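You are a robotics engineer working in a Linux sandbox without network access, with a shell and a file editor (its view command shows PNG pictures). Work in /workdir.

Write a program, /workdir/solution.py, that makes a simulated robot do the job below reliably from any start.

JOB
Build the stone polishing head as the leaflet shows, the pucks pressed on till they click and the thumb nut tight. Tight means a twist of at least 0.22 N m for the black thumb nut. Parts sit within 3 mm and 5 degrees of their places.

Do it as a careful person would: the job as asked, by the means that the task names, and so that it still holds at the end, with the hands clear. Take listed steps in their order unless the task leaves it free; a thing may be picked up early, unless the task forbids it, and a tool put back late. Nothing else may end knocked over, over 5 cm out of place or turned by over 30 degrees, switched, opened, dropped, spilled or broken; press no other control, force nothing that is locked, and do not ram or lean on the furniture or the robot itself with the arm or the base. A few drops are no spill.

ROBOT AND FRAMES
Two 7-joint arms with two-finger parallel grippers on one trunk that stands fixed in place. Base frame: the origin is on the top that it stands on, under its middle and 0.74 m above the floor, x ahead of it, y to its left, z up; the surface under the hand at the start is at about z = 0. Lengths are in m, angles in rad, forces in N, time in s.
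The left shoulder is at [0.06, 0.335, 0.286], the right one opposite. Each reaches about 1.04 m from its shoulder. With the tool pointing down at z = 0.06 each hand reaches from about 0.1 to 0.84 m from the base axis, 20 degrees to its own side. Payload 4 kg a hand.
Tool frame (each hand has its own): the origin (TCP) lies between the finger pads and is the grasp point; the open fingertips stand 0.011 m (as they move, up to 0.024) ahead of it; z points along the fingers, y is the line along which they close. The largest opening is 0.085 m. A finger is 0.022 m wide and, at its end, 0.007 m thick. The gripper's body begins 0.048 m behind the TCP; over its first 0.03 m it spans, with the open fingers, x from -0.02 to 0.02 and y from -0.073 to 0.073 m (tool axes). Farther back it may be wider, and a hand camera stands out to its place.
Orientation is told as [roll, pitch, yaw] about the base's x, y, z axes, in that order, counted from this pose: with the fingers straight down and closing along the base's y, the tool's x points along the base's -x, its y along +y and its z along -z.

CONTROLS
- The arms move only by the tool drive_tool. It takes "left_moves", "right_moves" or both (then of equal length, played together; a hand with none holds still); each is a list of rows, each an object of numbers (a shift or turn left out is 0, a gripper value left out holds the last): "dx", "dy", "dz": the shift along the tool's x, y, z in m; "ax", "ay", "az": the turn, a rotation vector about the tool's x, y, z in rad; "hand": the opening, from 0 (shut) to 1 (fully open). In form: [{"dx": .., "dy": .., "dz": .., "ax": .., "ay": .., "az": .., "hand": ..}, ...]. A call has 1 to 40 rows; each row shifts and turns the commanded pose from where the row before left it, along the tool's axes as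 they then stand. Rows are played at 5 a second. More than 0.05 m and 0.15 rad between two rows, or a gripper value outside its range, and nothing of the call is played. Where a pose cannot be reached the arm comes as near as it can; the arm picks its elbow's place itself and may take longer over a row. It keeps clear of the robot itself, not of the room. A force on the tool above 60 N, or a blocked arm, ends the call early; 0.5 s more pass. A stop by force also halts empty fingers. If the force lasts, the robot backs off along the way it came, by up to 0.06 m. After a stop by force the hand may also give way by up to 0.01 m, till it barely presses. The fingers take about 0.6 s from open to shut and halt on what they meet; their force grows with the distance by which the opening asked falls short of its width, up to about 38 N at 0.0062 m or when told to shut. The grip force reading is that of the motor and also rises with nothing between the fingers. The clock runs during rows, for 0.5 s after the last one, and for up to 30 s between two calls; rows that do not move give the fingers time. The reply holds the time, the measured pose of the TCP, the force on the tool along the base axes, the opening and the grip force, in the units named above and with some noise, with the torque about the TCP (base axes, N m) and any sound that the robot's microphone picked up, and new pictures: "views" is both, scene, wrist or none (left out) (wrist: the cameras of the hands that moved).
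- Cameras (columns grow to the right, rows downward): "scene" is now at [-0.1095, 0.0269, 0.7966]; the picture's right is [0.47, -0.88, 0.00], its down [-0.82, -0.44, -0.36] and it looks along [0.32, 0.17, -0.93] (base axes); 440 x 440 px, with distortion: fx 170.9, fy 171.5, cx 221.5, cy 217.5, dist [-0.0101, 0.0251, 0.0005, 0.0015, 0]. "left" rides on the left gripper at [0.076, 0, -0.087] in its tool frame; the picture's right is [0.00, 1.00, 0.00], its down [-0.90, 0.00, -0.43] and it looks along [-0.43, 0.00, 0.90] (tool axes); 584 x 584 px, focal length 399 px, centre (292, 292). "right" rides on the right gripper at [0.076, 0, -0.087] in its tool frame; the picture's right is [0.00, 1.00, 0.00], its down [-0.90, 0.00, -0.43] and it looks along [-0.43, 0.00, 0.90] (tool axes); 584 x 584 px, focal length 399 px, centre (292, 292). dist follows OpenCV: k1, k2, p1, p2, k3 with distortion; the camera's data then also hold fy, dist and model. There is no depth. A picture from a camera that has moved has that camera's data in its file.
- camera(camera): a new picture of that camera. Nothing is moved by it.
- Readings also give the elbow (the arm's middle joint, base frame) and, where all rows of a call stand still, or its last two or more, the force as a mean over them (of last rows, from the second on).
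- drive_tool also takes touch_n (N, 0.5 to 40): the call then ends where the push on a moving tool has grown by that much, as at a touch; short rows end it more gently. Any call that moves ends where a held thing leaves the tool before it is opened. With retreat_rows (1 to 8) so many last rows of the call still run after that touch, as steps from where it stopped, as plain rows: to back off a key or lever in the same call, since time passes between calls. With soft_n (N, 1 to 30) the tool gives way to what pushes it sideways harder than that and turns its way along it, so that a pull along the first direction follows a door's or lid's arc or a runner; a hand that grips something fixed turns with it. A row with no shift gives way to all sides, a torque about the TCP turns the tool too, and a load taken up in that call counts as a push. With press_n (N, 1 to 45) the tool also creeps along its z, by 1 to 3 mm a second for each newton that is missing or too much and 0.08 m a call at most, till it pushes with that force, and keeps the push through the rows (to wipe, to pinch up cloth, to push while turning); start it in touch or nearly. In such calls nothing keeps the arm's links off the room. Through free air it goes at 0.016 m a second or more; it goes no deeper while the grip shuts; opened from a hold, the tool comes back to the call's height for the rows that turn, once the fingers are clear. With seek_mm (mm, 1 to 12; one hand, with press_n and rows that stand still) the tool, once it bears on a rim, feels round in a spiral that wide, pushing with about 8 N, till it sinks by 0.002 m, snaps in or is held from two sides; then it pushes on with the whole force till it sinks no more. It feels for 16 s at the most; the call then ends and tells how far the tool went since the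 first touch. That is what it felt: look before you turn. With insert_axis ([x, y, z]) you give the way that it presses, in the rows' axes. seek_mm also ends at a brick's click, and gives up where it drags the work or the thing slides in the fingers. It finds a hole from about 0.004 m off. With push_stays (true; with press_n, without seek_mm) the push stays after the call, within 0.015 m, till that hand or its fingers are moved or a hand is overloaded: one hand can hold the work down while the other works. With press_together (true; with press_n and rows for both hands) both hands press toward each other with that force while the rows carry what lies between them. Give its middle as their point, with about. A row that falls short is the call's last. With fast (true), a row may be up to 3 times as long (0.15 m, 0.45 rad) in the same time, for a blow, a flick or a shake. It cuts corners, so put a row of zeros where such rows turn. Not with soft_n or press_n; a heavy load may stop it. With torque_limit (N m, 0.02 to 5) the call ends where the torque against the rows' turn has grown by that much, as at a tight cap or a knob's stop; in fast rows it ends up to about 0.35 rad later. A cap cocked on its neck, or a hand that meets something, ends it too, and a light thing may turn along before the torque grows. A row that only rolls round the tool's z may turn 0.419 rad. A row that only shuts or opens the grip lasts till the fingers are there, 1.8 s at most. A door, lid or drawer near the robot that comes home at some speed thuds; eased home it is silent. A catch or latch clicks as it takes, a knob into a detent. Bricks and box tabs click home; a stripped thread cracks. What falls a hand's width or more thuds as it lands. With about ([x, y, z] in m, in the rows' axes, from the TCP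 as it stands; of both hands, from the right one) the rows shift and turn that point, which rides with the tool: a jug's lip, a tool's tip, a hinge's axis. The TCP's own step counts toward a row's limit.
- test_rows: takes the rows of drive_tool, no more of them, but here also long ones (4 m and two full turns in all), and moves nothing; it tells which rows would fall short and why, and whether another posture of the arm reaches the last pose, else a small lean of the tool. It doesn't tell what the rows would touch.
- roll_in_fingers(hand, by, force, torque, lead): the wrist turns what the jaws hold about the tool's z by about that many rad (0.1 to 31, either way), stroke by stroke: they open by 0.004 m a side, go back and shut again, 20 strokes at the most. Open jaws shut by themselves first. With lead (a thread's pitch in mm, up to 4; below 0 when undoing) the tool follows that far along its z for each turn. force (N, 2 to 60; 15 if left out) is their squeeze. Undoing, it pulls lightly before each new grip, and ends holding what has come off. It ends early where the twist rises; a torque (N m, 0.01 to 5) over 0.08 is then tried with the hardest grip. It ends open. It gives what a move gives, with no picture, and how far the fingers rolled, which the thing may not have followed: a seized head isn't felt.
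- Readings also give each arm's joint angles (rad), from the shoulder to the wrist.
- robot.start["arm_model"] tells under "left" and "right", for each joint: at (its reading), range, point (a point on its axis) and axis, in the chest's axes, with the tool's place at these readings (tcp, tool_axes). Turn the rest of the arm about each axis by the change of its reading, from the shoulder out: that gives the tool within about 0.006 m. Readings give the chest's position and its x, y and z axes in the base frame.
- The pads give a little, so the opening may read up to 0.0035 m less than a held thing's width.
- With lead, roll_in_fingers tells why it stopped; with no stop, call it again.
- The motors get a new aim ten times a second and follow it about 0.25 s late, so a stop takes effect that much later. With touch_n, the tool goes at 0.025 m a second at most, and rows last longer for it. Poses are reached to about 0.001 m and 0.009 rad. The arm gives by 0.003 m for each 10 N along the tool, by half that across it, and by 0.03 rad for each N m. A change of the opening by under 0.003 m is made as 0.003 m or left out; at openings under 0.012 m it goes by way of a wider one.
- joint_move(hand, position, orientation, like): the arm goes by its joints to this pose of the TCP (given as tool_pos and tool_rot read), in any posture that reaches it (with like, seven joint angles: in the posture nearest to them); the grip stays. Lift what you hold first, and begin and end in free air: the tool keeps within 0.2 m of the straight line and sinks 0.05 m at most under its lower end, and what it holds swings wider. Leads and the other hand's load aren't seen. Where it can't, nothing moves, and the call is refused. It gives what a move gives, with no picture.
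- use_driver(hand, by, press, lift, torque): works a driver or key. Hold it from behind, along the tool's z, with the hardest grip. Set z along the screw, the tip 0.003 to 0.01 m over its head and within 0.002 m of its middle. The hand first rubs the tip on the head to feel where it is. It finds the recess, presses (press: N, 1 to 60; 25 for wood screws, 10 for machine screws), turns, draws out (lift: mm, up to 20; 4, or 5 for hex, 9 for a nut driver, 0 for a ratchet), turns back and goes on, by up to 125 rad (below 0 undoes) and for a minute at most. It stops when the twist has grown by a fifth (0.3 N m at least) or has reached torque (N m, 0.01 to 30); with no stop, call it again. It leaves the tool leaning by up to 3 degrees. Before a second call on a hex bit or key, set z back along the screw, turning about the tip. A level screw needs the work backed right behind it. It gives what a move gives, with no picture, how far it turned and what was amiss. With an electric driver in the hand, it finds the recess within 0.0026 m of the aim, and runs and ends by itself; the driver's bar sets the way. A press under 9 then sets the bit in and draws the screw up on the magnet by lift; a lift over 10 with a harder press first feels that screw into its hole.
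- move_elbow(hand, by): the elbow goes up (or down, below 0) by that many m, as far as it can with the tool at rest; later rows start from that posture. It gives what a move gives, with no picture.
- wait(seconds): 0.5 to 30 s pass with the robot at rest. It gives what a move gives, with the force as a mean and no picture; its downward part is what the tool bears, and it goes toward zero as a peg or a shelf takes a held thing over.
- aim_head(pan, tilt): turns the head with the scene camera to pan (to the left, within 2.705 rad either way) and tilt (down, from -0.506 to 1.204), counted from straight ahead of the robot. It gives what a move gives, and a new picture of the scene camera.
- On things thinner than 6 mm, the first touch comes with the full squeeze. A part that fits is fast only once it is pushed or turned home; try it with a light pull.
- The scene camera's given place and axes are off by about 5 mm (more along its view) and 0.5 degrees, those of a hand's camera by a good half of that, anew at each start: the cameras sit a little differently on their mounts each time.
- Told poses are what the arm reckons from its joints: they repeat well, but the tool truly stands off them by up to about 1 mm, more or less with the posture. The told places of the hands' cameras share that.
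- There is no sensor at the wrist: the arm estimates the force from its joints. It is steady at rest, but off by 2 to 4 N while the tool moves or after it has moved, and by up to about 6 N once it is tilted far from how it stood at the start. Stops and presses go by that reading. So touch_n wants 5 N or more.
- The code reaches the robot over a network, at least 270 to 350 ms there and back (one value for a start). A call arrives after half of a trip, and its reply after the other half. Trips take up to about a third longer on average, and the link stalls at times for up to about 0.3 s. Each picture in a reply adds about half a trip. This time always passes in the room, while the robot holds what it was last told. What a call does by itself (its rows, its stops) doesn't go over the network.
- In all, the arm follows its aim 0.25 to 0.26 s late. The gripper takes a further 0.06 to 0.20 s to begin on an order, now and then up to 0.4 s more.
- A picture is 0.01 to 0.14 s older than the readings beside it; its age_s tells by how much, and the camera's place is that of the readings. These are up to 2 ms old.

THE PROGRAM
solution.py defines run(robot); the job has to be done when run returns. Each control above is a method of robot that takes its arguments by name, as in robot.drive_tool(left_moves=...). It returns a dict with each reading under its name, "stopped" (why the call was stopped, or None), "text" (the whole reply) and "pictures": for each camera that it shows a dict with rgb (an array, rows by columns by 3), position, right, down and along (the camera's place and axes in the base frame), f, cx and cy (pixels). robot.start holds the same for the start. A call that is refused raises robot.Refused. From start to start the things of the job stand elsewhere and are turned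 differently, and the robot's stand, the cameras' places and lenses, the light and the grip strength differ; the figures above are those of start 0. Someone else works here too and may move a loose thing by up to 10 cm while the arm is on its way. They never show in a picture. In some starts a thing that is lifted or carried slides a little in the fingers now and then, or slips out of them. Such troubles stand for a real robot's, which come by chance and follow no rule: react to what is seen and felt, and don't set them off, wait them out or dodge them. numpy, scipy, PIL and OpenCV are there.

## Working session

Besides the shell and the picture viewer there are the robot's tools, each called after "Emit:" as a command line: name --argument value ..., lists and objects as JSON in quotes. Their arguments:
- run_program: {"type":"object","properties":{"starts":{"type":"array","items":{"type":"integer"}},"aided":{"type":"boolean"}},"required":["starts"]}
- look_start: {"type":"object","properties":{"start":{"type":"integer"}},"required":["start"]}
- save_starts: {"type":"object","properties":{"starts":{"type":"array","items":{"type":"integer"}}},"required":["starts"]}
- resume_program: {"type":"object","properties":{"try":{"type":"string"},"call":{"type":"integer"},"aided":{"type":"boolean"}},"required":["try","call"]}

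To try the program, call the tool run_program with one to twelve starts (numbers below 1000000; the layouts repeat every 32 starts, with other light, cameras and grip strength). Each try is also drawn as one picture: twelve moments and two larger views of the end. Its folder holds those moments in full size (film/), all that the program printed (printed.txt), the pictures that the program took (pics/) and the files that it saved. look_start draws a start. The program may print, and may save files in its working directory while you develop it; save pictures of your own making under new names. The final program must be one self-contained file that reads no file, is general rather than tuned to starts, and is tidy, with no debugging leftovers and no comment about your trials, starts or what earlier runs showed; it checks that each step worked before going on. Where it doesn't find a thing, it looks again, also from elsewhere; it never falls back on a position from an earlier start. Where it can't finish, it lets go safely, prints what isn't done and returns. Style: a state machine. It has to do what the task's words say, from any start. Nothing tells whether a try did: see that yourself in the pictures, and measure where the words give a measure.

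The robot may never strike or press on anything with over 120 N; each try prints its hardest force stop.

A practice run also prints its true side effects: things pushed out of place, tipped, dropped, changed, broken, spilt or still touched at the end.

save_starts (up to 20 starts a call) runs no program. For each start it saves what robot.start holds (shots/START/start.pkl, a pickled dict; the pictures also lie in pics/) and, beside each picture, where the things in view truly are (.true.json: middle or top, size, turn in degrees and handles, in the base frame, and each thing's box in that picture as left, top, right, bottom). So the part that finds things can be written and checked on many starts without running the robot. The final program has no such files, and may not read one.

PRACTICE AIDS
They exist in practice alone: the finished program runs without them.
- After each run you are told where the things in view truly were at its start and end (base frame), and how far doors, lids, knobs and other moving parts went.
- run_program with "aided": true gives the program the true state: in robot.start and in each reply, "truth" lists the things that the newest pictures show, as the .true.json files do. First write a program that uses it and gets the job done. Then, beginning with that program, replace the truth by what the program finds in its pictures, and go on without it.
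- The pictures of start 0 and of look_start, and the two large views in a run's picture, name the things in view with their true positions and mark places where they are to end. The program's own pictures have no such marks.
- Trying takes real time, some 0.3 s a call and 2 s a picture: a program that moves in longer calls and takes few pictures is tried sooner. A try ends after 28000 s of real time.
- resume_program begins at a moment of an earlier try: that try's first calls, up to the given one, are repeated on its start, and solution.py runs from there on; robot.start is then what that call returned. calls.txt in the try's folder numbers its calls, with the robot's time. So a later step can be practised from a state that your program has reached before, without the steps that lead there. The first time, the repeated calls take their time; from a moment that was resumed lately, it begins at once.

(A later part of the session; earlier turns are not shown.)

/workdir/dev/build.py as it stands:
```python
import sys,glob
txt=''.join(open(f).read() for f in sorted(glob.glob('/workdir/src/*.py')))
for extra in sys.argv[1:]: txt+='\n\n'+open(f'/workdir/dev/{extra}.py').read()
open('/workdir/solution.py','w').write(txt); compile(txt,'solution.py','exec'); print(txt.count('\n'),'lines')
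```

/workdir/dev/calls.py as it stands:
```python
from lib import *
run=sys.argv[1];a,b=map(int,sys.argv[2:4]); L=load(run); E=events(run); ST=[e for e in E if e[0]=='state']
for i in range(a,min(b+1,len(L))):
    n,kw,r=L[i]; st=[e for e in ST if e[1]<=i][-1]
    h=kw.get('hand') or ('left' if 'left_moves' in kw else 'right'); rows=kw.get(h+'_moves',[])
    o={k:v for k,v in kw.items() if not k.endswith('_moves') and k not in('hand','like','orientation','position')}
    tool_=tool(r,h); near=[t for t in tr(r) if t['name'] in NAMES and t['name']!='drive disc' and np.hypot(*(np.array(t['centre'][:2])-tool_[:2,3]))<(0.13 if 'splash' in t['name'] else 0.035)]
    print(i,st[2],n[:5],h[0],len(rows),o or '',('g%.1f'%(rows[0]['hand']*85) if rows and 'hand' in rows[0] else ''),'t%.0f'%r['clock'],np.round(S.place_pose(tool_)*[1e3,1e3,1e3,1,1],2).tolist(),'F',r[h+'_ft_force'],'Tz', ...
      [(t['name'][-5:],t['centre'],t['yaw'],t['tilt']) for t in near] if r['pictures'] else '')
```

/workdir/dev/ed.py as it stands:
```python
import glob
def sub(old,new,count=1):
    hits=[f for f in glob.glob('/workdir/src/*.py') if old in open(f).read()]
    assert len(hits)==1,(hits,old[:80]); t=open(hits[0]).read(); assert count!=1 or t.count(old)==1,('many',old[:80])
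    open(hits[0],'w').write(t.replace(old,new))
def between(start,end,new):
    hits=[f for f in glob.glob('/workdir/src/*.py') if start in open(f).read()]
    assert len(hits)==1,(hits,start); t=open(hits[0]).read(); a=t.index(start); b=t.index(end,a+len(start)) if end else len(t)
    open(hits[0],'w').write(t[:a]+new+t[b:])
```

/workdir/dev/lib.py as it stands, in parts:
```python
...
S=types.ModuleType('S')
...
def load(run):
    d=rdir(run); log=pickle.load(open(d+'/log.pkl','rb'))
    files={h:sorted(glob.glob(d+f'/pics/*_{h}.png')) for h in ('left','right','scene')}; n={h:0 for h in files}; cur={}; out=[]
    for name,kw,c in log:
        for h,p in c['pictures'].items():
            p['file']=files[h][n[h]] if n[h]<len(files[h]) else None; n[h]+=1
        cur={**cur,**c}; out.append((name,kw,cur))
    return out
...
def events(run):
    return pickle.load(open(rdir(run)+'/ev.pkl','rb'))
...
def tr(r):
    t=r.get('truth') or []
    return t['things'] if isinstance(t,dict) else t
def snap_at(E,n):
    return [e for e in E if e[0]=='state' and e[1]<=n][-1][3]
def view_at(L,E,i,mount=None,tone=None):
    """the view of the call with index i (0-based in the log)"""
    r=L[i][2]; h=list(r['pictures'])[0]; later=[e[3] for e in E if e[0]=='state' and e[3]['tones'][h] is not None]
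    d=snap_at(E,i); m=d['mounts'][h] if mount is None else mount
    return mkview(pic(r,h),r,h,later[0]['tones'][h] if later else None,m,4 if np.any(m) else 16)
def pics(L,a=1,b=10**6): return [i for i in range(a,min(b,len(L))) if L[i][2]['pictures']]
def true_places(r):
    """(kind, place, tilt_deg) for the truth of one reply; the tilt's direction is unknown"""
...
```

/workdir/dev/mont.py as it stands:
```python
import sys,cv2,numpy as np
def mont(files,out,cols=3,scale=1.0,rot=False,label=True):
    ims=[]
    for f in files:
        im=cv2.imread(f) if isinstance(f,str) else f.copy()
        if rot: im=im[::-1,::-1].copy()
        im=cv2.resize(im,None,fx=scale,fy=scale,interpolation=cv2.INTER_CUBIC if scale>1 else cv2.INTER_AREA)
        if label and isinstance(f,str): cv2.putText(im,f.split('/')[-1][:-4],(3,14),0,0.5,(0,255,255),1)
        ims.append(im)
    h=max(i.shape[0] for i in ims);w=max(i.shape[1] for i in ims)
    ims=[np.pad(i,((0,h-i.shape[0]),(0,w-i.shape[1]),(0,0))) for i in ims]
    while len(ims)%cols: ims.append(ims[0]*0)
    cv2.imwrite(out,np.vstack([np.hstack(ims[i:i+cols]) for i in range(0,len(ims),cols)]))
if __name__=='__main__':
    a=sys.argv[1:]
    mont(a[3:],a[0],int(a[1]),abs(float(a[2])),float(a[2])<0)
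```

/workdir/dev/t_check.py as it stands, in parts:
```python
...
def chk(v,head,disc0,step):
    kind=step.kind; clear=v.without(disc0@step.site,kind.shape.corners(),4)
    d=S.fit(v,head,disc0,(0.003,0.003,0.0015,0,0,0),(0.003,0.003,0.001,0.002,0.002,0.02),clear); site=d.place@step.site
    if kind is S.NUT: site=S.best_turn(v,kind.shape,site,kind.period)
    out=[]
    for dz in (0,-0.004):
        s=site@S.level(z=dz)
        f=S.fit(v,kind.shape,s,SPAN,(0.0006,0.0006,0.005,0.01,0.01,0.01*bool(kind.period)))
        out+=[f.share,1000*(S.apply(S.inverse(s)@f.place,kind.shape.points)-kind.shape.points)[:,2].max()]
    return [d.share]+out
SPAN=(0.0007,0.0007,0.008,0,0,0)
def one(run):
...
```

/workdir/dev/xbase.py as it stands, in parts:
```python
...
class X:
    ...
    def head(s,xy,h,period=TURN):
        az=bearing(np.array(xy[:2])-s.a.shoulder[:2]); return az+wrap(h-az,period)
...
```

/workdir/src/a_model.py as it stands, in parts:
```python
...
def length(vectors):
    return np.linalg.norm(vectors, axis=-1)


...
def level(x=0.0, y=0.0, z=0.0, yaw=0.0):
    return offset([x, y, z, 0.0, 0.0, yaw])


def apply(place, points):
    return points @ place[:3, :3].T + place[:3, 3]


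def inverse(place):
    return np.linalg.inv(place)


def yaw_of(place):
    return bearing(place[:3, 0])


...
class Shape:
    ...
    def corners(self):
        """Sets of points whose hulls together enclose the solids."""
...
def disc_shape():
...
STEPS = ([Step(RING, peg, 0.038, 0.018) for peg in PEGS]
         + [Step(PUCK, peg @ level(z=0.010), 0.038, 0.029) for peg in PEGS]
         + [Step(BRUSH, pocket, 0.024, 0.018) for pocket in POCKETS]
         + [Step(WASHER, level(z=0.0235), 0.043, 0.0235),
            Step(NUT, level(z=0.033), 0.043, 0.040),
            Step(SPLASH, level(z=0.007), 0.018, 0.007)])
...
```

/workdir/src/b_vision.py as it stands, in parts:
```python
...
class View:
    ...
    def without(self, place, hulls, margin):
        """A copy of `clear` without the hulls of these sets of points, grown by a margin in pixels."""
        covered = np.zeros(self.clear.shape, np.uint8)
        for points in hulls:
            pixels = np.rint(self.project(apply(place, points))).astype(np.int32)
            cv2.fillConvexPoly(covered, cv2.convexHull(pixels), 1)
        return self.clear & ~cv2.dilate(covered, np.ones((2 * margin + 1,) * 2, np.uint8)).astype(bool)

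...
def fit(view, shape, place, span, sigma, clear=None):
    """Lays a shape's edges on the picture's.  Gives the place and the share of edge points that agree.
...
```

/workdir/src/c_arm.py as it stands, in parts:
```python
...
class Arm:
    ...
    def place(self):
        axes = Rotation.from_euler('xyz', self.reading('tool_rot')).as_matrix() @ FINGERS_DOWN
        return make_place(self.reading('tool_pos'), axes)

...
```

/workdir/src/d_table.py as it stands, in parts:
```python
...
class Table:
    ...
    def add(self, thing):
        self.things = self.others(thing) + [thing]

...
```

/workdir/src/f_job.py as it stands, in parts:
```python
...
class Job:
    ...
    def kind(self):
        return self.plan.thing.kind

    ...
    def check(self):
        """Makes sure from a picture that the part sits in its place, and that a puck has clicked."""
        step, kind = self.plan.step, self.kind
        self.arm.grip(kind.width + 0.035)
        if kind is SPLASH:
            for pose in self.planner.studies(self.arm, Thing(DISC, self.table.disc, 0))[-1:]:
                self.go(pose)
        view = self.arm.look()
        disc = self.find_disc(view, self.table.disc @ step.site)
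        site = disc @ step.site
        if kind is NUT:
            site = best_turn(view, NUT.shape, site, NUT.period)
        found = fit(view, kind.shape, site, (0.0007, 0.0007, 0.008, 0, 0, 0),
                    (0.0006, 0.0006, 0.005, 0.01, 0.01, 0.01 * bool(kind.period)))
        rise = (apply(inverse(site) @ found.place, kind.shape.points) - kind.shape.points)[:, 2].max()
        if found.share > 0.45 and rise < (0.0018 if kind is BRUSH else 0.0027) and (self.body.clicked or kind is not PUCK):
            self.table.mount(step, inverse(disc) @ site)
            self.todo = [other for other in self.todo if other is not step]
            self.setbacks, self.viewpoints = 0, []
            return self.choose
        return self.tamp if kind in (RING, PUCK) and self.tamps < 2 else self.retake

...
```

View /workdir/dev/m.png

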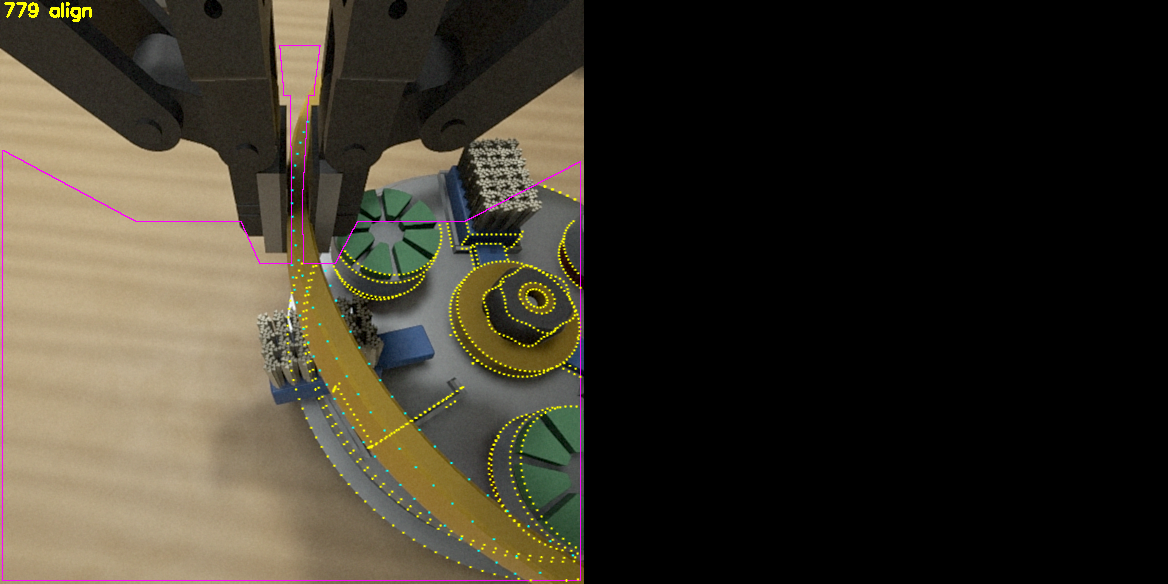

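```bash
cd /workdir/dev; cat > t_check2.py <<'EOF'
from lib import *
from multiprocessing import Pool
def one(run):
    L=load(run);E=events(run);ST=[e for e in E if e[0]=='state'];out=[]
    for i in pics(L):
        st=[e for e in ST if e[1]<=i][-1]; d=st[3]
        if st[2]!='check' or d['plan'] is None or d['plan']['kind']!='brush block': continue
        v=view_at(L,E,i); kind=S.BRUSH; head=S.disc_shape(); T=[(p,t) for k,p,t in true_places(L[i][2]) if k is kind]
        for k,s in enumerate(S.STEPS):
            if k not in d['todo']: head.add(s.kind.shape,s.site)
        step=S.STEPS[d['plan']['step']]; site=d['disc']@step.site; e=min([(S.length(p[:3,3]-site[:3,3]),t) for p,t in T] or [(-1,0)])
        clear=v.without(site,kind.shape.corners(),4)
        dd=S.fit(v,head,d['disc'],(0.003,0.003,0.0015,0,0,0),(0.003,0.003,0.001,0.002,0.002,0.02),clear); site=dd.place@step.site
        row=[e[0]*1000,e[1]]
        for span,sig in (((0.0007,0.0007,0.008,0,0,0),(0.0006,0.0006,0.005,0.01,0.01,0.01)),((0.0007,0.0007,0.008,0,0.14,0),(0.0006,0.0006,0.005,0.01,0.05,0.01)),((0,0,0.006,0.15,0.15,0),(0.0006,0.0006,0.005,0.05,0.05,0.01))):
            f=S.fit(v,kind.shape,site,span,sig); r=1000*(S.apply(S.inverse(site)@f.place,kind.shape.points)-kind.shape.points)[:,2]
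            row+=[f.share,r.min(),r.max()]
        out.append((run,i,row))
    return out
if __name__=='__main__':
    with Pool(2) as p: R=sum(p.map(one,sys.argv[1:],1),[])
    for r in R: print(r[0],r[1],np.round(r[2],1 ).tolist(), np.round(r[2][2::3],2))
EOF
python3 t_check2.py 14:0 14:11 14:2 14:27 15:28 16:11 16:21 16:28 16:6 17:15 17:20 17:29 17:8
```

```text
multiprocessing.pool.RemoteTraceback: 
"""
Traceback (most recent call last):
  File "/workdir/dev/t_check2.py", line 4, in one
    L=load(run);E=events(run);ST=[e for e in E if e[0]=='state'];out=[]
  File "/workdir/dev/lib.py", line 36, in load
    d=rdir(run); log=pickle.load(open(d+'/log.pkl','rb'))
                                 ~~~~^^^^^^^^^^^^^^^^^^^
FileNotFoundError: [Errno 2] No such file or directory: '/workdir/runs/015_start28/log.pkl'
"""

The above exception was the direct cause of the following exception:

Traceback (most recent call last):
  File "/workdir/dev/t_check2.py", line 21, in <module>
    with Pool(2) as p: R=sum(p.map(one,sys.argv[1:],1),[])
                             ~~~~~^^^^^^^^^^^^^^^^^^^^
FileNotFoundError: [Errno 2] No such file or directory: '/workdir/runs/015_start28/log.pkl'
```

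```bash
cd /workdir/dev; python3 t_check2.py 14:0 14:11 14:2 14:27 16:11 16:21 16:28 16:6 17:15 17:20 17:29 17:8
```

```text
14:2 197 [1.0, 0.0, 0.7, -0.4, -0.4, 0.7, -0.5, -0.1, 0.8, -0.7, -0.0] [0.74 0.73 0.75]
14:2 216 [1.0, 0.0, 0.7, -1.0, -0.8, 0.5, -1.1, 1.7, 0.5, -1.7, -0.7] [0.67 0.54 0.48]
14:2 238 [0.5, 0.0, 0.7, -0.1, -0.1, 0.7, -0.1, -0.1, 0.7, -0.1, 0.5] [0.71 0.7  0.66]
14:27 267 [0.6, 0.0, 0.8, 0.5, 0.6, 0.7, -10.8, -6.6, 0.6, -5.7, 1.6] [0.8  0.7  0.64]
14:27 313 [0.5, 0.0, 0.7, -0.2, 0.1, 0.8, -9.9, -4.2, 0.7, -9.9, -4.1] [0.67 0.77 0.66]
14:27 337 [3.1, 5.0, 0.6, 2.0, 2.1, 0.6, 2.0, 2.1, 0.6, 1.8, 2.1] [0.55 0.57 0.55]
16:6 243 [0.4, 0.0, 0.7, -0.2, -0.2, 0.7, -0.2, -0.2, 0.6, -0.2, 0.0] [0.73 0.72 0.62]
16:6 266 [0.8, 0.0, 0.7, 0.4, 0.7, 0.7, -9.0, -2.0, 0.7, -9.1, -2.0] [0.73 0.71 0.67]
17:15 405 [1.2, 0.0, 0.9, -1.1, -0.8, 0.6, -4.6, -0.1, 0.7, -4.8, 0.0] [0.86 0.6  0.7 ]
17:15 429 [1.9, 0.0, 0.8, 0.1, 0.1, 0.8, 0.0, 0.1, 0.6, -0.0, 0.3] [0.79 0.79 0.65]
17:15 452 [1.5, 0.0, 0.8, -1.3, -1.2, 0.8, -1.2, -0.1, 0.8, -1.3, -0.1] [0.81 0.84 0.79]
17:20 481 [0.6, 0.0, 0.7, -1.8, -1.7, 0.8, -1.7, 0.3, 0.8, -2.0, 0.5] [0.73 0.82 0.76]
17:20 504 [0.3, 0.0, 0.9, -0.4, -0.3, 0.9, -0.5, -0.3, 0.8, -0.4, -0.2] [0.88 0.88 0.76]
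17:29 353 [0.0, 0.0, 0.8, -0.6, -0.5, 0.8, -0.6, 0.4, 0.7, -0.9, 0.5] [0.77 0.77 0.74]
17:8 278 [1.3, 0.0, 0.8, 0.8, 0.9, 0.8, 0.8, 1.4, 0.7, -0.1, 1.0] [0.82 0.81 0.67]
17:8 327 [4.2, 7.0, 0.6, -0.7, -0.6, 0.6, -1.7, -0.7, 0.6, -2.8, -1.0] [0.61 0.62 0.58]
```

```bash
cd /workdir/dev; python3 - <<'EOF'
from ed import *
sub("""        found = fit(view, kind.shape, site, (0.0007, 0.0007, 0.008, 0, 0, 0),
""","""        found = fit(view, kind.shape, site @ level(z=0.003), (0.0007, 0.0007, 0.005, 0, 0, 0),
""")
EOF
sed -i 's/SPAN=(0.0007,0.0007,0.008,0,0,0)/SPAN=(0.0007,0.0007,0.005,0,0,0)/; s/f=S.fit(v,kind.shape,s,SPAN/f=S.fit(v,kind.shape,s@S.level(z=0.003),SPAN/' t_check.py
python3 t_check.py 14:0 14:11 14:2 14:27 16:11 16:21 16:28 16:6 17:15 17:20 17:29 17:8 | grep -A5 '^check' | cut -c1-250; cd ..; python3 dev/build.py harness
```

```text
check splash ring 2 min [ 1.06  0.58  0.7  -1.1   0.7   2.9 ] med [1.07 0.63 0.72 0.22 0.74 3.29] max [1.08 0.69 0.75 1.54 0.79 3.68]
check cushion ring 29 min [ 0.17  0.71  0.71 -0.91  0.7   3.02] med [1.01 0.84 0.79 0.03 0.79 3.96] max [1.91 0.98 0.85 0.91 0.85 4.83]
check puck 20 min [ 0.38  0.75  0.66 -1.23  0.64  2.7 ] med [ 0.64  0.81  0.71 -0.91  0.7   3.03] max [ 1.26  0.85  0.76 -0.51  0.76  3.43]
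     off ('17:20', 359) [ 3.23  0.79  0.67 -0.59  0.67  3.35]
     off ('17:8', 224) [ 3.2   0.78  0.73 -0.93  0.71  3.01]
check brush block 14 min [ 0.04  0.6   0.67 -1.4   0.67  2.18] med [0.69 0.74 0.74 0.03 0.74 3.67] max [1.93 0.81 0.88 1.31 0.88 4.65]
     off ('14:27', 337) [3.06 0.76 0.58 2.21 0.55 6.  ]
     off ('17:8', 327) [4.19 0.73 0.64 0.04 0.61 3.28]
check washer 5 min [ 0.51  0.63  0.55 -0.23  0.54  3.42] med [ 0.78  0.71  0.76 -0.16  0.75  3.76] max [1.06 0.73 0.9  0.64 0.89 4.38]
check thumb nut 3 min [0.23 0.67 0.81 0.23 0.8  4.06] med [0.42 0.7  0.81 0.38 0.8  4.15] max [1.51 0.72 0.83 0.73 0.81 4.53]
1911 lines
```

```bash
cd /workdir/dev; python3 calls.py 17:20 345 360 | cut -c1-380; python3 calls.py 17:8 212 225 | cut -c1-380; python3 - <<'EOF'
from lib import *
for run,i in (('17:20',359),('17:8',224)):
    L=load(run);E=events(run);d=snap_at(E,i); print(d['disc'][:3,3], (d['disc']@S.STEPS[d['plan']['step']].site)[:3,3],[(t['name'],t['centre'],t['foot_top_z'],t['yaw'],t['tilt']) for t in tr(L[i][2]) if 'puck' in t['name'] or 'disc' in t['name']])
EOF
```

```text
345 align drive r 2 {'touch_n': 10}  t712 [294.8, 302.4, 92.3, 1.28, 0.03] F [-0.5, -0.4, 0.1] Tz -0.12 w49.6   
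346 align drive r 4 {'touch_n': 10}  t714 [295.1, 302.8, 64.5, 1.28, 0.04] F [1.0, -1.3, 0.9] Tz 0.11 w49.6   
347 align drive r 1 {'views': 'wrist'}  t715 [295.1, 302.9, 65.0, 1.28, 0.04] F [0.9, -1.4, 0.9] Tz 0.11 w49.6   [(' ring', [0.295, 0.299, 0.023], 119.0, 0), (' puck', [0.296, 0.3, 0.052], 54.0, 2)]
348 align drive r 2 {'touch_n': 10}  t716 [295.5, 301.7, 65.7, 1.28, 0.05] F [1.0, -1.4, 0.4] Tz -0.05 w49.6   
349 insert drive r 10 {'touch_n': 8.0}  t718 [295.2, 302.0, 58.7, 1.28, 0.05] F [-0.3, -2.4, -0.1] Tz 0.03 w49.6 stopped in row 7 (right hand): the force on the tool changed by as much as was asked; the commanded pose now l  
350 insert drive r 3 {'press_n': 12, 'seek_mm': 3, 'insert_axis': [0.04498481403766023, -0.00199797400971239, 0.9989856728731665]}  t736 [292.8, 298.1, 53.2, 1.3, 0.02] F [3.7, -2.2, 6.8] Tz -0.12 w49.6   
351 click drive r 3   t737 [292.9, 298.3, 53.0, 1.28, 0.03] F [3.0, -4.0, 11.1] Tz -0.22 w49.6   
352 click drive r 3   t739 [292.9, 298.5, 52.9, 1.28, 0.03] F [2.5, -5.3, 13.8] Tz -0.22 w49.6   
353 click drive r 3   t740 [292.9, 298.5, 52.9, 1.27, 0.03] F [1.7, -7.3, 17.7] Tz -0.22 w49.6   
354 click drive r 3   t742 [293.4, 298.8, 50.0, 1.27, 0.03] F [2.1, -7.8, 18.3] Tz -0.1 w49.6  ['heard: snap'] 
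355 click drive r 5   t743 [293.4, 298.8, 50.0, 1.27, 0.03] F [5.2, 1.1, 1.7] Tz -0.02 w49.6   
356 click drive r 1  g57.0 t745 [293.5, 298.8, 50.0, 1.27, 0.03] F [-0.1, -1.4, 0.2] Tz -0.03 w57.7   
357 click drive r 5   t747 [288.3, 297.5, 97.6, 1.27, 0.03] F [-0.4, -0.5, 1.2] Tz -0.08 w57.7   
358 check drive r 1  g85.0 t748 [288.3, 297.5, 97.5, 1.27, 0.03] F [-0.2, -0.5, 1.1] Tz -0.08 w85.3   
359 check drive r 1 {'views': 'wrist'}  t749 [288.3, 297.5, 97.5, 1.27, 0.03] F [-0.5, -0.6, 1.1] Tz -0.08 w85.3   [(' ring', [0.294, 0.296, 0.023], 120.0, 0), (' puck', [0.293, 0.296, 0.039], 54.0, 0)]
360 choose drive r 11   t753 [405.6, 18.8, 257.5, 0.82, 0.01] F [-0.3, 0.1, -0.2] Tz -0.13 w85.3   
212 align drive r 1 {'views': 'wrist'}  t460 [323.6, 151.7, 67.0, 1.14, 0.1] F [-0.3, 0.1, 1.0] Tz 0.24 w49.9   [(' ring', [0.324, 0.15, 0.023], -29.0, 0), (' puck', [0.323, 0.15, 0.053], 70.0, 0)]
213 align drive r 2 {'touch_n': 10}  t462 [324.5, 152.1, 66.8, 1.14, 0.1] F [0.1, -0.2, -0.1] Tz 0.11 w49.9   
214 insert drive r 10 {'touch_n': 8.0}  t464 [324.1, 152.1, 54.6, 1.14, 0.09] F [0.3, -1.6, 1.6] Tz 0.04 w49.9 stopped in row 10 (right hand): the force on the tool changed by as much as was asked; the commanded pose now   
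215 click drive r 3   t466 [324.1, 152.2, 54.5, 1.14, 0.09] F [-0.3, -2.7, 6.7] Tz 0.03 w49.9   
216 click drive r 3   t467 [324.1, 152.3, 54.4, 1.14, 0.09] F [-1.1, -4.4, 11.8] Tz 0.03 w49.9   
217 click drive r 3   t469 [324.2, 152.5, 54.1, 1.14, 0.09] F [-1.9, -6.0, 16.6] Tz 0.03 w49.5   
218 click drive r 3   t470 [324.5, 153.2, 51.5, 1.14, 0.09] F [-2.2, -2.6, 14.3] Tz 0.09 w49.5   
219 click drive r 3   t472 [324.7, 153.3, 48.1, 1.14, 0.09] F [-1.9, -3.3, 16.0] Tz 0.02 w49.5  ['heard: snap'] 
220 click drive r 6   t474 [324.3, 151.8, 48.1, 1.14, 0.09] F [1.5, 3.3, -9.4] Tz 0.12 w49.5   
221 click drive r 1  g57.0 t476 [324.2, 151.7, 47.9, 1.14, 0.09] F [-0.8, 0.0, 1.9] Tz 0.1 w56.9   
222 click drive r 5   t478 [324.7, 152.4, 104.4, 1.14, 0.09] F [-1.3, -0.6, 1.1] Tz 0.02 w56.9   
223 check drive r 1  g85.0 t479 [324.7, 152.3, 104.2, 1.14, 0.09] F [-1.5, -0.5, 1.0] Tz 0.01 w84.6   
224 check drive r 1 {'views': 'wrist'}  t480 [324.7, 152.3, 104.2, 1.14, 0.09] F [-1.6, -0.5, 0.8] Tz 0.02 w84.6   [(' ring', [0.323, 0.148, 0.023], -29.0, 0), (' puck', [0.323, 0.148, 0.039], 72.0, 0)]
225 approach drive r 1  g40.0 t482 [324.8, 152.3, 104.2, 1.14, 0.09] F [-1.4, -0.5, 1.0] Tz 0.02 w40.6   
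[0.3329 0.2408 0.    ] [0.2941 0.2991 0.028 ] [('drive disc', [0.333, 0.238, 0.022], [0.0, 0.043], -85.0, 0), ('green polishing puck', [0.303, 0.175, 0.039], [0.028, 0.05], 76.0, 0), ('green polishing puck', [0.091, -0.192, 0.011], [0.0, 0.022], -164.0, 0), ('green polishing puck', [0.293, 0.296, 0.039], [0.028, 0.05], 54.0, 0)]
[0.3531 0.2147 0.    ] [0.324 0.151 0.028] [('drive disc', [0.351, 0.212, 0.022], [0.0, 0.043], -84.0, 0), ('green polishing puck', [0.31, 0.269, 0.039], [0.028, 0.05], -70.0, 0), ('green polishing puck', [0.421, 0.219, 0.039], [0.028, 0.05], 3.0, 0), ('green polishing puck', [0.323, 0.148, 0.039], [0.028, 0.05], 72.0, 0)]
```

Emit:
run_program --starts '[43,38,53,60,33,37,58,36]' --aided true

```text
start 43: the program ran to its end; ended at 1401 s after 562 calls; force stops 0; side effects: none; picture: runs/018_start43/film.png
truly, at the start (base frame, m): drive disc middle [0.244, 0.584, 0.022], turned -93.0 degrees; red cushion ring middle [-0.055, 0.382, 0.005], turned 86.0 degrees; red cushion ring middle [0.281, 0.425, 0.005], turned -88.0 degrees; red cushion ring middle [0.119, 0.213, 0.005], turned 23.0 degrees; blue brush block middle [0.359, 0.34, 0.017], turned -84.0 degrees; blue brush block middle [0.296, 0.138, 0.017], turned -79.0 degrees; blue brush block middle [0.328, 0.238, 0.017], turned -153.0 degrees; brass clamp washer middle [0.002, 0.467, 0.005], turned 61.0 degrees; yellow splash ring middle [0.189, 0.885, 0.014], turned 39.0 degrees; green polishing puck middle [0.23, 0.275, 0.011], turned 13.0 degrees; green polishing puck middle [0.211, 0.135, 0.011], turned -178.0 degrees; black thumb nut middle [0.257, 0.057, 0.008], turned -87.0 degrees; polishing head leaflet middle [0.576, 0.525, 0.133], turned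 -93.0 degrees; blue lens middle [0.314, -0.075, 0.013], turned -90.0 degrees; white reflector middle [0.242, -0.075, 0.015], turned -90.0 degrees; parts rest middle [0.242, -0.075, 0.005], turned -90.0 degrees
truly, at the end (base frame, m): drive disc middle [0.244, 0.585, 0.022], turned -93.0 degrees; blue brush block middle [0.269, 0.536, 0.035], turned -63.0 degrees; brass clamp washer middle [0.244, 0.584, 0.028], turned 78.0 degrees; yellow splash ring middle [0.189, 0.885, 0.014], turned 39.0 degrees; green polishing puck middle [0.314, 0.581, 0.039], turned -81.0 degrees; black thumb nut middle [0.244, 0.585, 0.041], turned 27.0 degrees
calibrate: the cushion ring is not where it was
calibrate: the cushion ring is not where it was
Not done: splash ring
calls 563 pics 100 cpu 234

start 38: the program ran to its end; ended at 1170 s after 593 calls; force stops 0; side effects: none; picture: runs/018_start38/film.png
truly, at the start (base frame, m): drive disc middle [0.233, 0.386, 0.022], turned -90.0 degrees; red cushion ring middle [0.482, 0.157, 0.005], turned -107.0 degrees; red cushion ring middle [0.105, 0.009, 0.005], turned -55.0 degrees; red cushion ring middle [0.204, 0.106, 0.005], turned -73.0 degrees; blue brush block middle [0.108, 0.202, 0.017], turned 65.0 degrees; blue brush block middle [0.377, 0.137, 0.017], turned -125.0 degrees; blue brush block middle [0.408, 0.329, 0.017], turned 93.0 degrees; brass clamp washer middle [0.169, -0.122, 0.005], turned 52.0 degrees; yellow splash ring middle [0.304, 0.652, 0.014], turned 0.0 degrees; green polishing puck middle [0.209, 0.201, 0.011], turned -66.0 degrees; green polishing puck middle [0.288, 0.01, 0.011], turned -30.0 degrees; green polishing puck middle [0.472, -0.034, 0.011], turned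 18.0 degrees; black thumb nut middle [0.351, -0.13, 0.008], turned -20.0 degrees; polishing head leaflet middle [0.551, 0.423, 0.133], turned -94.0 degrees; blue lens middle [0.314, -0.275, 0.013], turned -90.0 degrees
truly, at the end (base frame, m): drive disc middle [0.232, 0.386, 0.022], turned -90.0 degrees; red cushion ring middle [0.198, 0.447, 0.023], turned -17.0 degrees; red cushion ring middle [0.197, 0.326, 0.023], turned -25.0 degrees; red cushion ring middle [0.303, 0.386, 0.023], turned -5.0 degrees; blue brush block middle [0.178, 0.386, 0.035], turned 180.0 degrees; blue brush block middle [0.26, 0.434, 0.035], turned 59.0 degrees; blue brush block middle [0.26, 0.339, 0.035], turned -60.0 degrees; brass clamp washer middle [0.232, 0.386, 0.028], turned 151.0 degrees; yellow splash ring middle [0.232, 0.386, 0.021], turned -1.0 degrees; green polishing puck middle [0.198, 0.447, 0.039], turned 14.0 degrees; green polishing puck middle [0.197, 0.326, 0.039], turned -89.0 degrees; green polishing puck middle [0.302, 0.386, 0.039], turned 68.0 degrees; black thumb nut middle [0.233, 0.386, 0.041], turned 105.0 degrees
approach: the brush block lies otherwise than it seemed
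The polishing head is built.
calls 594 pics 81 cpu 64

start 53: the program ran to its end; ended at 1557 s after 631 calls; force stops 0; side effects: none; picture: runs/018_start53/film.png
truly, at the start (base frame, m): drive disc middle [0.249, 0.459, 0.022], turned -88.0 degrees; red cushion ring middle [0.413, 0.073, 0.005], turned 74.0 degrees; red cushion ring middle [0.152, 0.121, 0.005], turned -27.0 degrees; blue brush block middle [0.287, 0.277, 0.017], turned -165.0 degrees; blue brush block middle [0.054, 0.172, 0.017], turned 61.0 degrees; blue brush block middle [0.395, 0.209, 0.017], turned -143.0 degrees; brass clamp washer middle [-0.028, 0.164, 0.005], turned 97.0 degrees; yellow splash ring middle [0.175, 0.751, 0.014], turned -164.0 degrees; green polishing puck middle [0.414, 0.331, 0.011], turned 73.0 degrees; green polishing puck middle [0.253, 0.046, 0.011], turned 172.0 degrees; green polishing puck middle [-0.037, 0.325, 0.011], turned -116.0 degrees; black thumb nut middle [0.192, 0.237, 0.008], turned -173.0 degrees; polishing head leaflet middle [0.587, 0.538, 0.133], turned -96.0 degrees; blue lens middle [0.314, -0.175, 0.013], turned -90.0 degrees; white reflector middle [0.242, -0.175, 0.015], turned -90.0 degrees; parts rest middle [0.242, -0.175, 0.005], turned -90.0 degrees
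truly, at the end (base frame, m): drive disc middle [0.251, 0.459, 0.022], turned -88.0 degrees; red cushion ring middle [0.218, 0.397, 0.023], turned 130.0 degrees; red cushion ring middle [0.321, 0.461, 0.023], turned 126.0 degrees; red cushion ring middle [0.215, 0.518, 0.023], turned 86.0 degrees; blue brush block middle [0.197, 0.457, 0.035], turned -178.0 degrees; blue brush block middle [0.28, 0.412, 0.035], turned -58.0 degrees; blue brush block middle [0.277, 0.507, 0.035], turned 62.0 degrees; brass clamp washer middle [0.251, 0.458, 0.028], turned -53.0 degrees; yellow splash ring middle [0.252, 0.459, 0.021], turned -151.0 degrees; green polishing puck middle [0.321, 0.461, 0.039], turned 94.0 degrees; green polishing puck middle [0.214, 0.519, 0.039], turned -76.0 degrees; green polishing puck middle [0.218, 0.397, 0.039], turned 100.0 degrees; black thumb nut middle [0.251, 0.459, 0.041], turned -126.0 degrees
approach: there is no room for this hold on the cushion ring
approach: the puck is not where it was
approach: the brush block is not where it was
approach: the brush block lies otherwise than it seemed
The polishing head is built.
calls 632 pics 104 cpu 196

start 60: the program ran to its end; ended at 1274 s after 493 calls; force stops 0; side effects: none; picture: runs/018_start60/film.png
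truly, at the start (base frame, m): drive disc middle [0.31, 0.614, 0.022], turned -95.0 degrees; red cushion ring middle [0.468, 0.261, 0.005], turned -144.0 degrees; blue brush block middle [0.057, 0.595, 0.017], turned 37.0 degrees; blue brush block middle [0.488, 0.343, 0.017], turned -169.0 degrees; blue brush block middle [0.462, 0.423, 0.017], turned 148.0 degrees; brass clamp washer middle [0.023, 0.431, 0.005], turned 41.0 degrees; yellow splash ring middle [0.26, 0.903, 0.014], turned 43.0 degrees; green polishing puck middle [0.313, 0.44, 0.011], turned 38.0 degrees; green polishing puck middle [0.333, 0.238, 0.011], turned 67.0 degrees; green polishing puck middle [0.135, 0.262, 0.011], turned 98.0 degrees; black thumb nut middle [0.345, 0.314, 0.008], turned -160.0 degrees; blue lens middle [0.364, -0.025, 0.013], turned -90.0 degrees; white reflector middle [0.292, -0.025, 0.015], turned -90.0 degrees; parts rest middle [0.292, -0.025, 0.005], turned -90.0 degrees; green lamp board middle [0.22, -0.025, 0.012], turned -90.0 degrees; step light cover middle [0.345, -0.27, 0.017], turned -90.0 degrees
truly, at the end (base frame, m): drive disc middle [0.31, 0.614, 0.022], turned -95.0 degrees; blue brush block middle [0.342, 0.659, 0.035], turned 55.0 degrees; blue brush block middle [0.333, 0.565, 0.035], turned -65.0 degrees; brass clamp washer middle [0.31, 0.614, 0.028], turned -15.0 degrees; yellow splash ring middle [0.26, 0.903, 0.014], turned 43.0 degrees; green polishing puck middle [0.27, 0.557, 0.039], turned 132.0 degrees; green polishing puck middle [0.38, 0.608, 0.039], turned -176.0 degrees; black thumb nut middle [0.31, 0.614, 0.041], turned -83.0 degrees
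approach: the brush block lies otherwise than it seemed
Not done: splash ring
calls 494 pics 93 cpu 224

start 33: the program ran to its end; ended at 1431 s after 550 calls; force stops 0; side effects: none; picture: runs/018_start33/film.png
truly, at the start (base frame, m): drive disc middle [0.295, 0.564, 0.022], turned -91.0 degrees; red cushion ring middle [0.518, 0.181, 0.005], turned -79.0 degrees; red cushion ring middle [0.374, 0.394, 0.005], turned -16.0 degrees; red cushion ring middle [0.156, 0.375, 0.005], turned -66.0 degrees; blue brush block middle [0.324, 0.23, 0.017], turned -137.0 degrees; blue brush block middle [0.154, 0.219, 0.017], turned 9.0 degrees; blue brush block middle [0.359, 0.072, 0.017], turned -149.0 degrees; brass clamp washer middle [0.057, 0.443, 0.005], turned 46.0 degrees; yellow splash ring middle [0.31, 0.837, 0.014], turned 13.0 degrees; green polishing puck middle [0.52, 0.323, 0.011], turned -168.0 degrees; green polishing puck middle [0.297, 0.37, 0.011], turned -72.0 degrees; green polishing puck middle [0.438, 0.298, 0.011], turned 72.0 degrees; black thumb nut middle [0.114, 0.062, 0.008], turned -95.0 degrees; polishing head leaflet middle [0.61, 0.64, 0.133], turned -90.0 degrees; blue lens middle [0.314, -0.075, 0.013], turned -90.0 degrees; white reflector middle [0.242, -0.075, 0.015], turned -90.0 degrees
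truly, at the end (base frame, m): drive disc middle [0.248, 0.619, 0.022], turned -91.0 degrees; red cushion ring middle [0.213, 0.559, 0.023], turned 33.0 degrees; blue brush block middle [0.274, 0.571, 0.035], turned -61.0 degrees; blue brush block middle [0.276, 0.665, 0.035], turned 59.0 degrees; blue brush block middle [0.194, 0.619, 0.035], turned 179.0 degrees; brass clamp washer middle [0.248, 0.618, 0.028], turned -46.0 degrees; yellow splash ring middle [0.31, 0.837, 0.014], turned 13.0 degrees; green polishing puck middle [0.318, 0.617, 0.039], turned -119.0 degrees; green polishing puck middle [0.214, 0.68, 0.039], turned -123.0 degrees; green polishing puck middle [0.212, 0.559, 0.039], turned 141.0 degrees; black thumb nut middle [0.248, 0.619, 0.041], turned 120.0 degrees
align: the drive disc is not where it was
Not done: splash ring
calls 551 pics 106 cpu 241

start 37: the program ran to its end; ended at 1080 s after 441 calls; force stops 3, the hardest at 67 N; side effects: none; picture: runs/018_start37/film.png
truly, at the start (base frame, m): drive disc middle [0.51, 0.05, 0.022], turned 94.0 degrees; red cushion ring middle [0.258, 0.127, 0.005], turned 45.0 degrees; red cushion ring middle [0.256, -0.065, 0.005], turned -4.0 degrees; red cushion ring middle [0.092, 0.047, 0.005], turned 7.0 degrees; blue brush block middle [0.235, 0.013, 0.017], turned -160.0 degrees; blue brush block middle [0.137, -0.045, 0.017], turned -142.0 degrees; blue brush block middle [0.222, 0.218, 0.017], turned -33.0 degrees; brass clamp washer middle [0.333, 0.037, 0.005], turned -17.0 degrees; yellow splash ring middle [0.795, 0.068, 0.014], turned -113.0 degrees; green polishing puck middle [0.347, 0.277, 0.011], turned -67.0 degrees; green polishing puck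 middle [0.034, 0.234, 0.011], turned -32.0 degrees; green polishing puck middle [0.025, -0.12, 0.011], turned 42.0 degrees; black thumb nut middle [0.153, -0.119, 0.008], turned -139.0 degrees; polishing head leaflet middle [0.533, -0.284, 0.133], turned 178.0 degrees
truly, at the end (base frame, m): drive disc middle [0.51, 0.05, 0.022], turned 94.0 degrees; red cushion ring middle [0.541, 0.113, 0.023], turned 10.0 degrees; red cushion ring middle [0.44, 0.045, 0.023], turned -19.0 degrees; blue brush block middle [0.48, 0.096, 0.035], turned 124.0 degrees; blue brush block middle [0.564, 0.053, 0.035], turned 4.0 degrees; blue brush block middle [0.486, 0.002, 0.035], turned -116.0 degrees; brass clamp washer middle [0.511, 0.05, 0.028], turned -53.0 degrees; yellow splash ring middle [0.795, 0.068, 0.014], turned -113.0 degrees; green polishing puck middle [0.44, 0.045, 0.039], turned -83.0 degrees; green polishing puck middle [0.541, 0.113, 0.039], turned -18.0 degrees; green polishing puck middle [0.549, -0.008, 0.039], turned 27.0 degrees; black thumb nut middle [0.51, 0.05, 0.041], turned -96.0 degrees
search: stopped in row 10 (right hand): the arm was blocked (forearm on something outside); the commanded pose is now the measured one
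search: stopped in row 4 (right hand): the arm was blocked (forearm on something outside); the commanded pose is now the measured one
search: stopped in row 4 (right hand): the force on the tool passed its limit at 60 N (the readings are from after the stop); the commanded pose is now the measured one
search: stopped in row 4 (right hand): the force on the tool passed its limit at 62 N (the readings are from after the stop); the commanded pose is now the measured one
search: stopped in row 5 (right hand): the force on the tool passed its limit at 67 N (the readings are from after the stop); the commanded pose is now the measured one
search: stopped in row 7 (right hand): the arm was blocked (hand on something outside); the commanded pose is now the measured one
search: stopped in row 6 (right hand): the arm was blocked (hand on something outside); the commanded pose is now the measured one
search: stopped in row 6 (right hand): the arm was blocked (hand on something outside); the commanded pose is now the measured one
Not done: splash ring
calls 442 pics 76 cpu 149

start 58: the program ran to its end; ended at 1098 s after 446 calls; force stops 6, the hardest at 60 N; side effects: none; picture: runs/018_start58/film.png
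truly, at the start (base frame, m): drive disc middle [0.439, -0.015, 0.022], turned -16.0 degrees; red cushion ring middle [0.122, 0.252, 0.005], turned 167.0 degrees; red cushion ring middle [0.105, -0.105, 0.005], turned -29.0 degrees; red cushion ring middle [0.249, 0.219, 0.005], turned -64.0 degrees; blue brush block middle [0.383, 0.207, 0.017], turned 143.0 degrees; blue brush block middle [0.224, 0.341, 0.017], turned -111.0 degrees; blue brush block middle [0.11, 0.003, 0.017], turned 13.0 degrees; brass clamp washer middle [0.042, 0.124, 0.005], turned -30.0 degrees; yellow splash ring middle [0.739, -0.008, 0.014], turned 124.0 degrees; green polishing puck middle [0.261, 0.006, 0.011], turned -82.0 degrees; green polishing puck middle [0.238, -0.083, 0.011], turned -113.0 degrees; green polishing puck middle [0.105, -0.212, 0.011], turned 80.0 degrees; black thumb nut middle [0.199, 0.098, 0.008], turned 9.0 degrees; polishing head leaflet middle [0.466, -0.317, 0.133], turned -174.0 degrees
truly, at the end (base frame, m): drive disc middle [0.438, -0.014, 0.022], turned -17.0 degrees; red cushion ring middle [0.37, -0.029, 0.023], turned -122.0 degrees; blue brush block middle [0.4, 0.026, 0.035], turned 133.0 degrees; blue brush block middle [0.491, -0.001, 0.035], turned 13.0 degrees; blue brush block middle [0.422, -0.065, 0.035], turned -107.0 degrees; brass clamp washer middle [0.438, -0.014, 0.028], turned -27.0 degrees; yellow splash ring middle [0.739, -0.008, 0.014], turned 124.0 degrees; green polishing puck middle [0.458, 0.053, 0.039], turned -98.0 degrees; green polishing puck middle [0.37, -0.03, 0.039], turned -120.0 degrees; green polishing puck middle [0.486, -0.065, 0.039], turned -22.0 degrees; black thumb nut middle [0.438, -0.014, 0.041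], turned -37.0 degrees
search: stopped in row 7 (right hand): the arm was blocked (forearm on something outside); the commanded pose is now the measured one
search: stopped in row 4 (right hand): the force on the tool passed its limit at 60 N (the readings are from after the stop); the commanded pose is now the measured one
search: stopped in row 4 (right hand): the force on the tool passed its limit at 60 N (the readings are from after the stop); the commanded pose is now the measured one
search: stopped in row 4 (right hand): the force on the tool passed its limit at 60 N (the readings are from after the stop); the commanded pose is now the measured one
search: stopped in row 4 (right hand): the force on the tool passed its limit at 60 N (the readings are from after the stop); the commanded pose is now the measured one
search: stopped in row 4 (right hand): the force on the tool passed its limit at 60 N (the readings are from after the stop); the commanded pose is now the measured one
search: stopped in row 9 (right hand): the arm was blocked (hand on something outside); the commanded pose is now the measured one
search: stopped in row 5 (right hand): the force on the tool passed its limit at 60 N (the readings are from after the stop); the commanded pose is now the measured one
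Not done: splash ring
calls 447 pics 79 cpu 157

start 36: the program ran to its end; ended at 1075 s after 488 calls; force stops 0; side effects: none; picture: runs/018_start36/film.png
truly, at the start (base frame, m): drive disc middle [0.335, 0.373, 0.022], turned 98.0 degrees; red cushion ring middle [0.153, -0.036, 0.005], turned -126.0 degrees; red cushion ring middle [0.045, 0.149, 0.005], turned -92.0 degrees; red cushion ring middle [0.119, 0.117, 0.005], turned 126.0 degrees; blue brush block middle [0.358, 0.196, 0.017], turned 127.0 degrees; blue brush block middle [0.226, 0.114, 0.017], turned -74.0 degrees; blue brush block middle [0.485, -0.059, 0.017], turned 119.0 degrees; brass clamp washer middle [0.253, -0.036, 0.005], turned 143.0 degrees; yellow splash ring middle [0.332, 0.625, 0.014], turned 93.0 degrees; green polishing puck middle [0.156, 0.3, 0.011], turned -24.0 degrees; green polishing puck middle [0.433, 0.095, 0.011], turned -108.0 degrees; green polishing puck middle [0.334, 0.102, 0.011], turned -167.0 degrees; black thumb nut middle [0.4, -0.003, 0.008], turned -66.0 degrees; polishing head leaflet middle [0.622, 0.222, 0.133], turned -78.0 degrees
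truly, at the end (base frame, m): drive disc middle [0.334, 0.372, 0.022], turned 98.0 degrees; red cushion ring middle [0.265, 0.363, 0.023], turned -25.0 degrees; red cushion ring middle [0.361, 0.436, 0.023], turned -117.0 degrees; blue brush block middle [0.314, 0.321, 0.035], turned -113.0 degrees; blue brush block middle [0.388, 0.378, 0.035], turned 8.0 degrees; blue brush block middle [0.301, 0.415, 0.035], turned 128.0 degrees; brass clamp washer middle [0.334, 0.371, 0.028], turned -150.0 degrees; yellow splash ring middle [0.333, 0.372, 0.021], turned 71.0 degrees; green polishing puck middle [0.265, 0.362, 0.039], turned 63.0 degrees; green polishing puck middle [0.361, 0.436, 0.039], turned -61.0 degrees; green polishing puck middle [0.377, 0.316, 0.039], turned -129.0 degrees; black thumb nut middle [0.334, 0.372, 0.041], turned -8.0 degrees
retake: the brush block does not sit right
The polishing head is built.
calls 489 pics 88 cpu 71
```

```bash
cd /workdir/dev; python3 - <<'EOF'
from lib import *
for s in (43,38,53,60,33,37,58,36):
    E=events(f'18:{s}'); ST=[e for e in E if e[0]=='state']
    first=ST[1][3]; i=[k for k,e in enumerate(ST) if e[3]['todo']==[11]][0]; d=ST[i][3]; last=ST[-1][3]
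    f=lambda d:[(p[:2,3].round(3).tolist(),round(w,2)) for n,p,w in d['things'] if n=='splash ring']
    print(s,'first',f(first),'then@',ST[i][1],f(d),'last',f(last),[e[2][:6] for e in ST[i:i+5]])
    print('    outline',np.round(d['outline'],2).tolist(),'leaf',[np.round([*l[:2,3],S.yaw_of(l)],2).tolist() for l in d['leaflets']])
EOF
```

```text
43 first [] then@ 489 [] last [] ['choose', 'search', 'choose', 'search', 'choose']
    outline [[1.0, -0.01, -0.76], [-0.39, 0.92, -0.62], [1.0, 0.06, -0.77], [-1.0, -0.01, -0.11], [-0.01, -1.0, -0.74], [-0.4, -0.92, -0.61], [0.13, -0.99, -0.79], [0.87, -0.49, -0.78], [-0.99, 0.13, -0.16], [-0.96, 0.27, -0.22], [0.6, 0.8, -0.86], [0.76, 0.65, -0.83], [-0.97, -0.23, -0.2], [-0.99, -0.11, -0.14]] leaf [[0.47, -0.34, -0.04], [0.48, 0.55, -0.05]]
38 first [([0.304, 0.652], np.float64(0.87))] then@ 569 [([0.304, 0.652], np.float64(0.87))] last [] ['choose', 'approa', 'grasp', 'carry', 'align']
    outline [[1.0, -0.01, -0.76], [0.86, 0.5, -0.79], [0.08, 1.0, -0.77], [-1.0, -0.0, -0.11], [-0.1, -1.0, -0.76], [0.67, -0.74, -0.83], [0.74, -0.67, -0.81], [-1.0, 0.08, -0.14], [-0.96, 0.29, -0.24], [-0.39, 0.92, -0.62], [-0.71, 0.71, -0.49], [-0.97, -0.25, -0.21], [-1.0, -0.09, -0.14], [-0.71, -0.71, -0.49], [-0.37, -0.93, -0.63]] leaf [[0.46, 0.45, -0.06], [0.47, -0.53, -0.03]]
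53 first [([0.192, 0.723], np.float64(0.09))] then@ 534 [([0.192, 0.723], np.float64(0.09))] last [] ['choose', 'search', 'choose', 'search', 'choose']
    outline [[1.0, 0.01, -0.76], [-1.0, -0.02, -0.12], [-0.37, -0.93, -0.63], [-0.6, -0.8, -0.55], [1.0, -0.01, -0.76], [0.99, -0.16, -0.78], [0.5, -0.87, -0.87], [0.88, -0.48, -0.78], [-1.0, 0.1, -0.13], [-0.98, 0.19, -0.17], [-0.38, 0.92, -0.63], [-0.71, 0.71, -0.5], [0.54, 0.84, -0.87], [0.76, 0.65, -0.84], [-0.98, -0.22, -0.19], [-0.99, -0.14, -0.16]] leaf [[0.48, -0.42, -0.02]]
60 first [] then@ 409 [] last [] ['choose', 'search', 'choose', 'search', 'choose']
    outline [[-0.39, 0.92, -0.62], [1.0, -0.0, -0.81], [-0.0, -1.0, -0.7], [-1.0, 0.02, -0.08], [-1.0, 0.07, -0.1], [0.4, 0.92, -0.89], [0.71, 0.71, -1.0], [-1.0, -0.03, -0.07], [-1.0, -0.07, -0.1], [-0.39, -0.92, -0.62], [-0.71, -0.71, -0.49], [0.9, -0.44, -0.76], [0.71, -0.71, -0.85]] leaf [[0.53, -0.28, -0.03]]
33 first [] then@ 481 [] last [] ['choose', 'search', 'choose', 'search', 'choose']
    outline [[1.0, -0.04, -0.76], [1.0, 0.0, -0.76], [-1.0, -0.0, -0.12], [-0.01, -1.0, -0.75], [0.21, -0.98, -0.81], [0.87, -0.5, -0.78], [-1.0, 0.08, -0.13], [-0.97, 0.24, -0.21], [0.08, 1.0, -0.79], [0.3, 0.95, -0.84], [0.59, 0.81, -0.87], [-0.98, -0.22, -0.19], [-1.0, -0.08, -0.13], [-0.61, -0.79, -0.55], [-0.38, -0.92, -0.63], [-0.52, 0.85, -0.58], [-0.38, 0.93, -0.63]] leaf [[0.48, -0.34, -0.02]]
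37 first [] then@ 411 [] last [] ['choose', 'search', 'recove', 'choose', 'search']
    outline [[0.35, -0.94, -0.58], [-1.0, -0.03, -0.25], [1.0, -0.03, -0.91], [0.71, -0.71, -0.83], [-0.85, 0.53, -0.31], [0.0, 1.0, -0.41], [-0.71, -0.71, -0.48], [-0.92, -0.38, -0.29], [-0.34, 0.94, -0.37], [-0.55, 0.83, -0.36], [1.0, 0.02, -0.92], [0.71, 0.71, -0.93]] leaf [[0.53, -0.2, -1.61], [0.01, -0.59, -0.73]]
58 first [([0.733, 0.001], np.float64(0.09))] then@ 418 [([0.733, 0.001], np.float64(0.09))] last [([0.733, 0.001], np.float64(0.09))] ['choose', 'search', 'recove', 'choose', 'search']
    outline [[-0.0, 1.0, -0.41], [1.0, 0.01, -0.91], [0.71, 0.71, -0.93], [-1.0, -0.01, -0.24], [-0.92, -0.39, -0.28], [0.71, -0.71, -0.9], [0.27, -0.96, -0.6], [-0.86, 0.52, -0.3], [-0.33, 0.94, -0.36]] leaf [[0.46, -0.23, -1.46], [-0.02, -0.62, -0.7]]
36 first [([0.328, 0.63], np.float64(0.56))] then@ 465 [([0.328, 0.63], np.float64(0.56))] last [] ['choose', 'approa', 'grasp', 'carry', 'align']
    outline [[0.64, -0.77, -0.87], [0.47, -0.89, -0.87], [1.0, 0.01, -0.81], [0.96, 0.27, -0.8], [-1.0, -0.0, -0.07], [-1.0, -0.03, -0.07], [-0.36, -0.93, -0.63], [-0.84, -0.54, -0.39], [-0.39, 0.92, -0.62], [0.41, 0.91, -0.86], [0.17, 0.99, -0.79], [-1.0, 0.09, -0.11], [-0.71, 0.71, -0.49]] leaf [[0.53, 0.21, 0.2]]
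```

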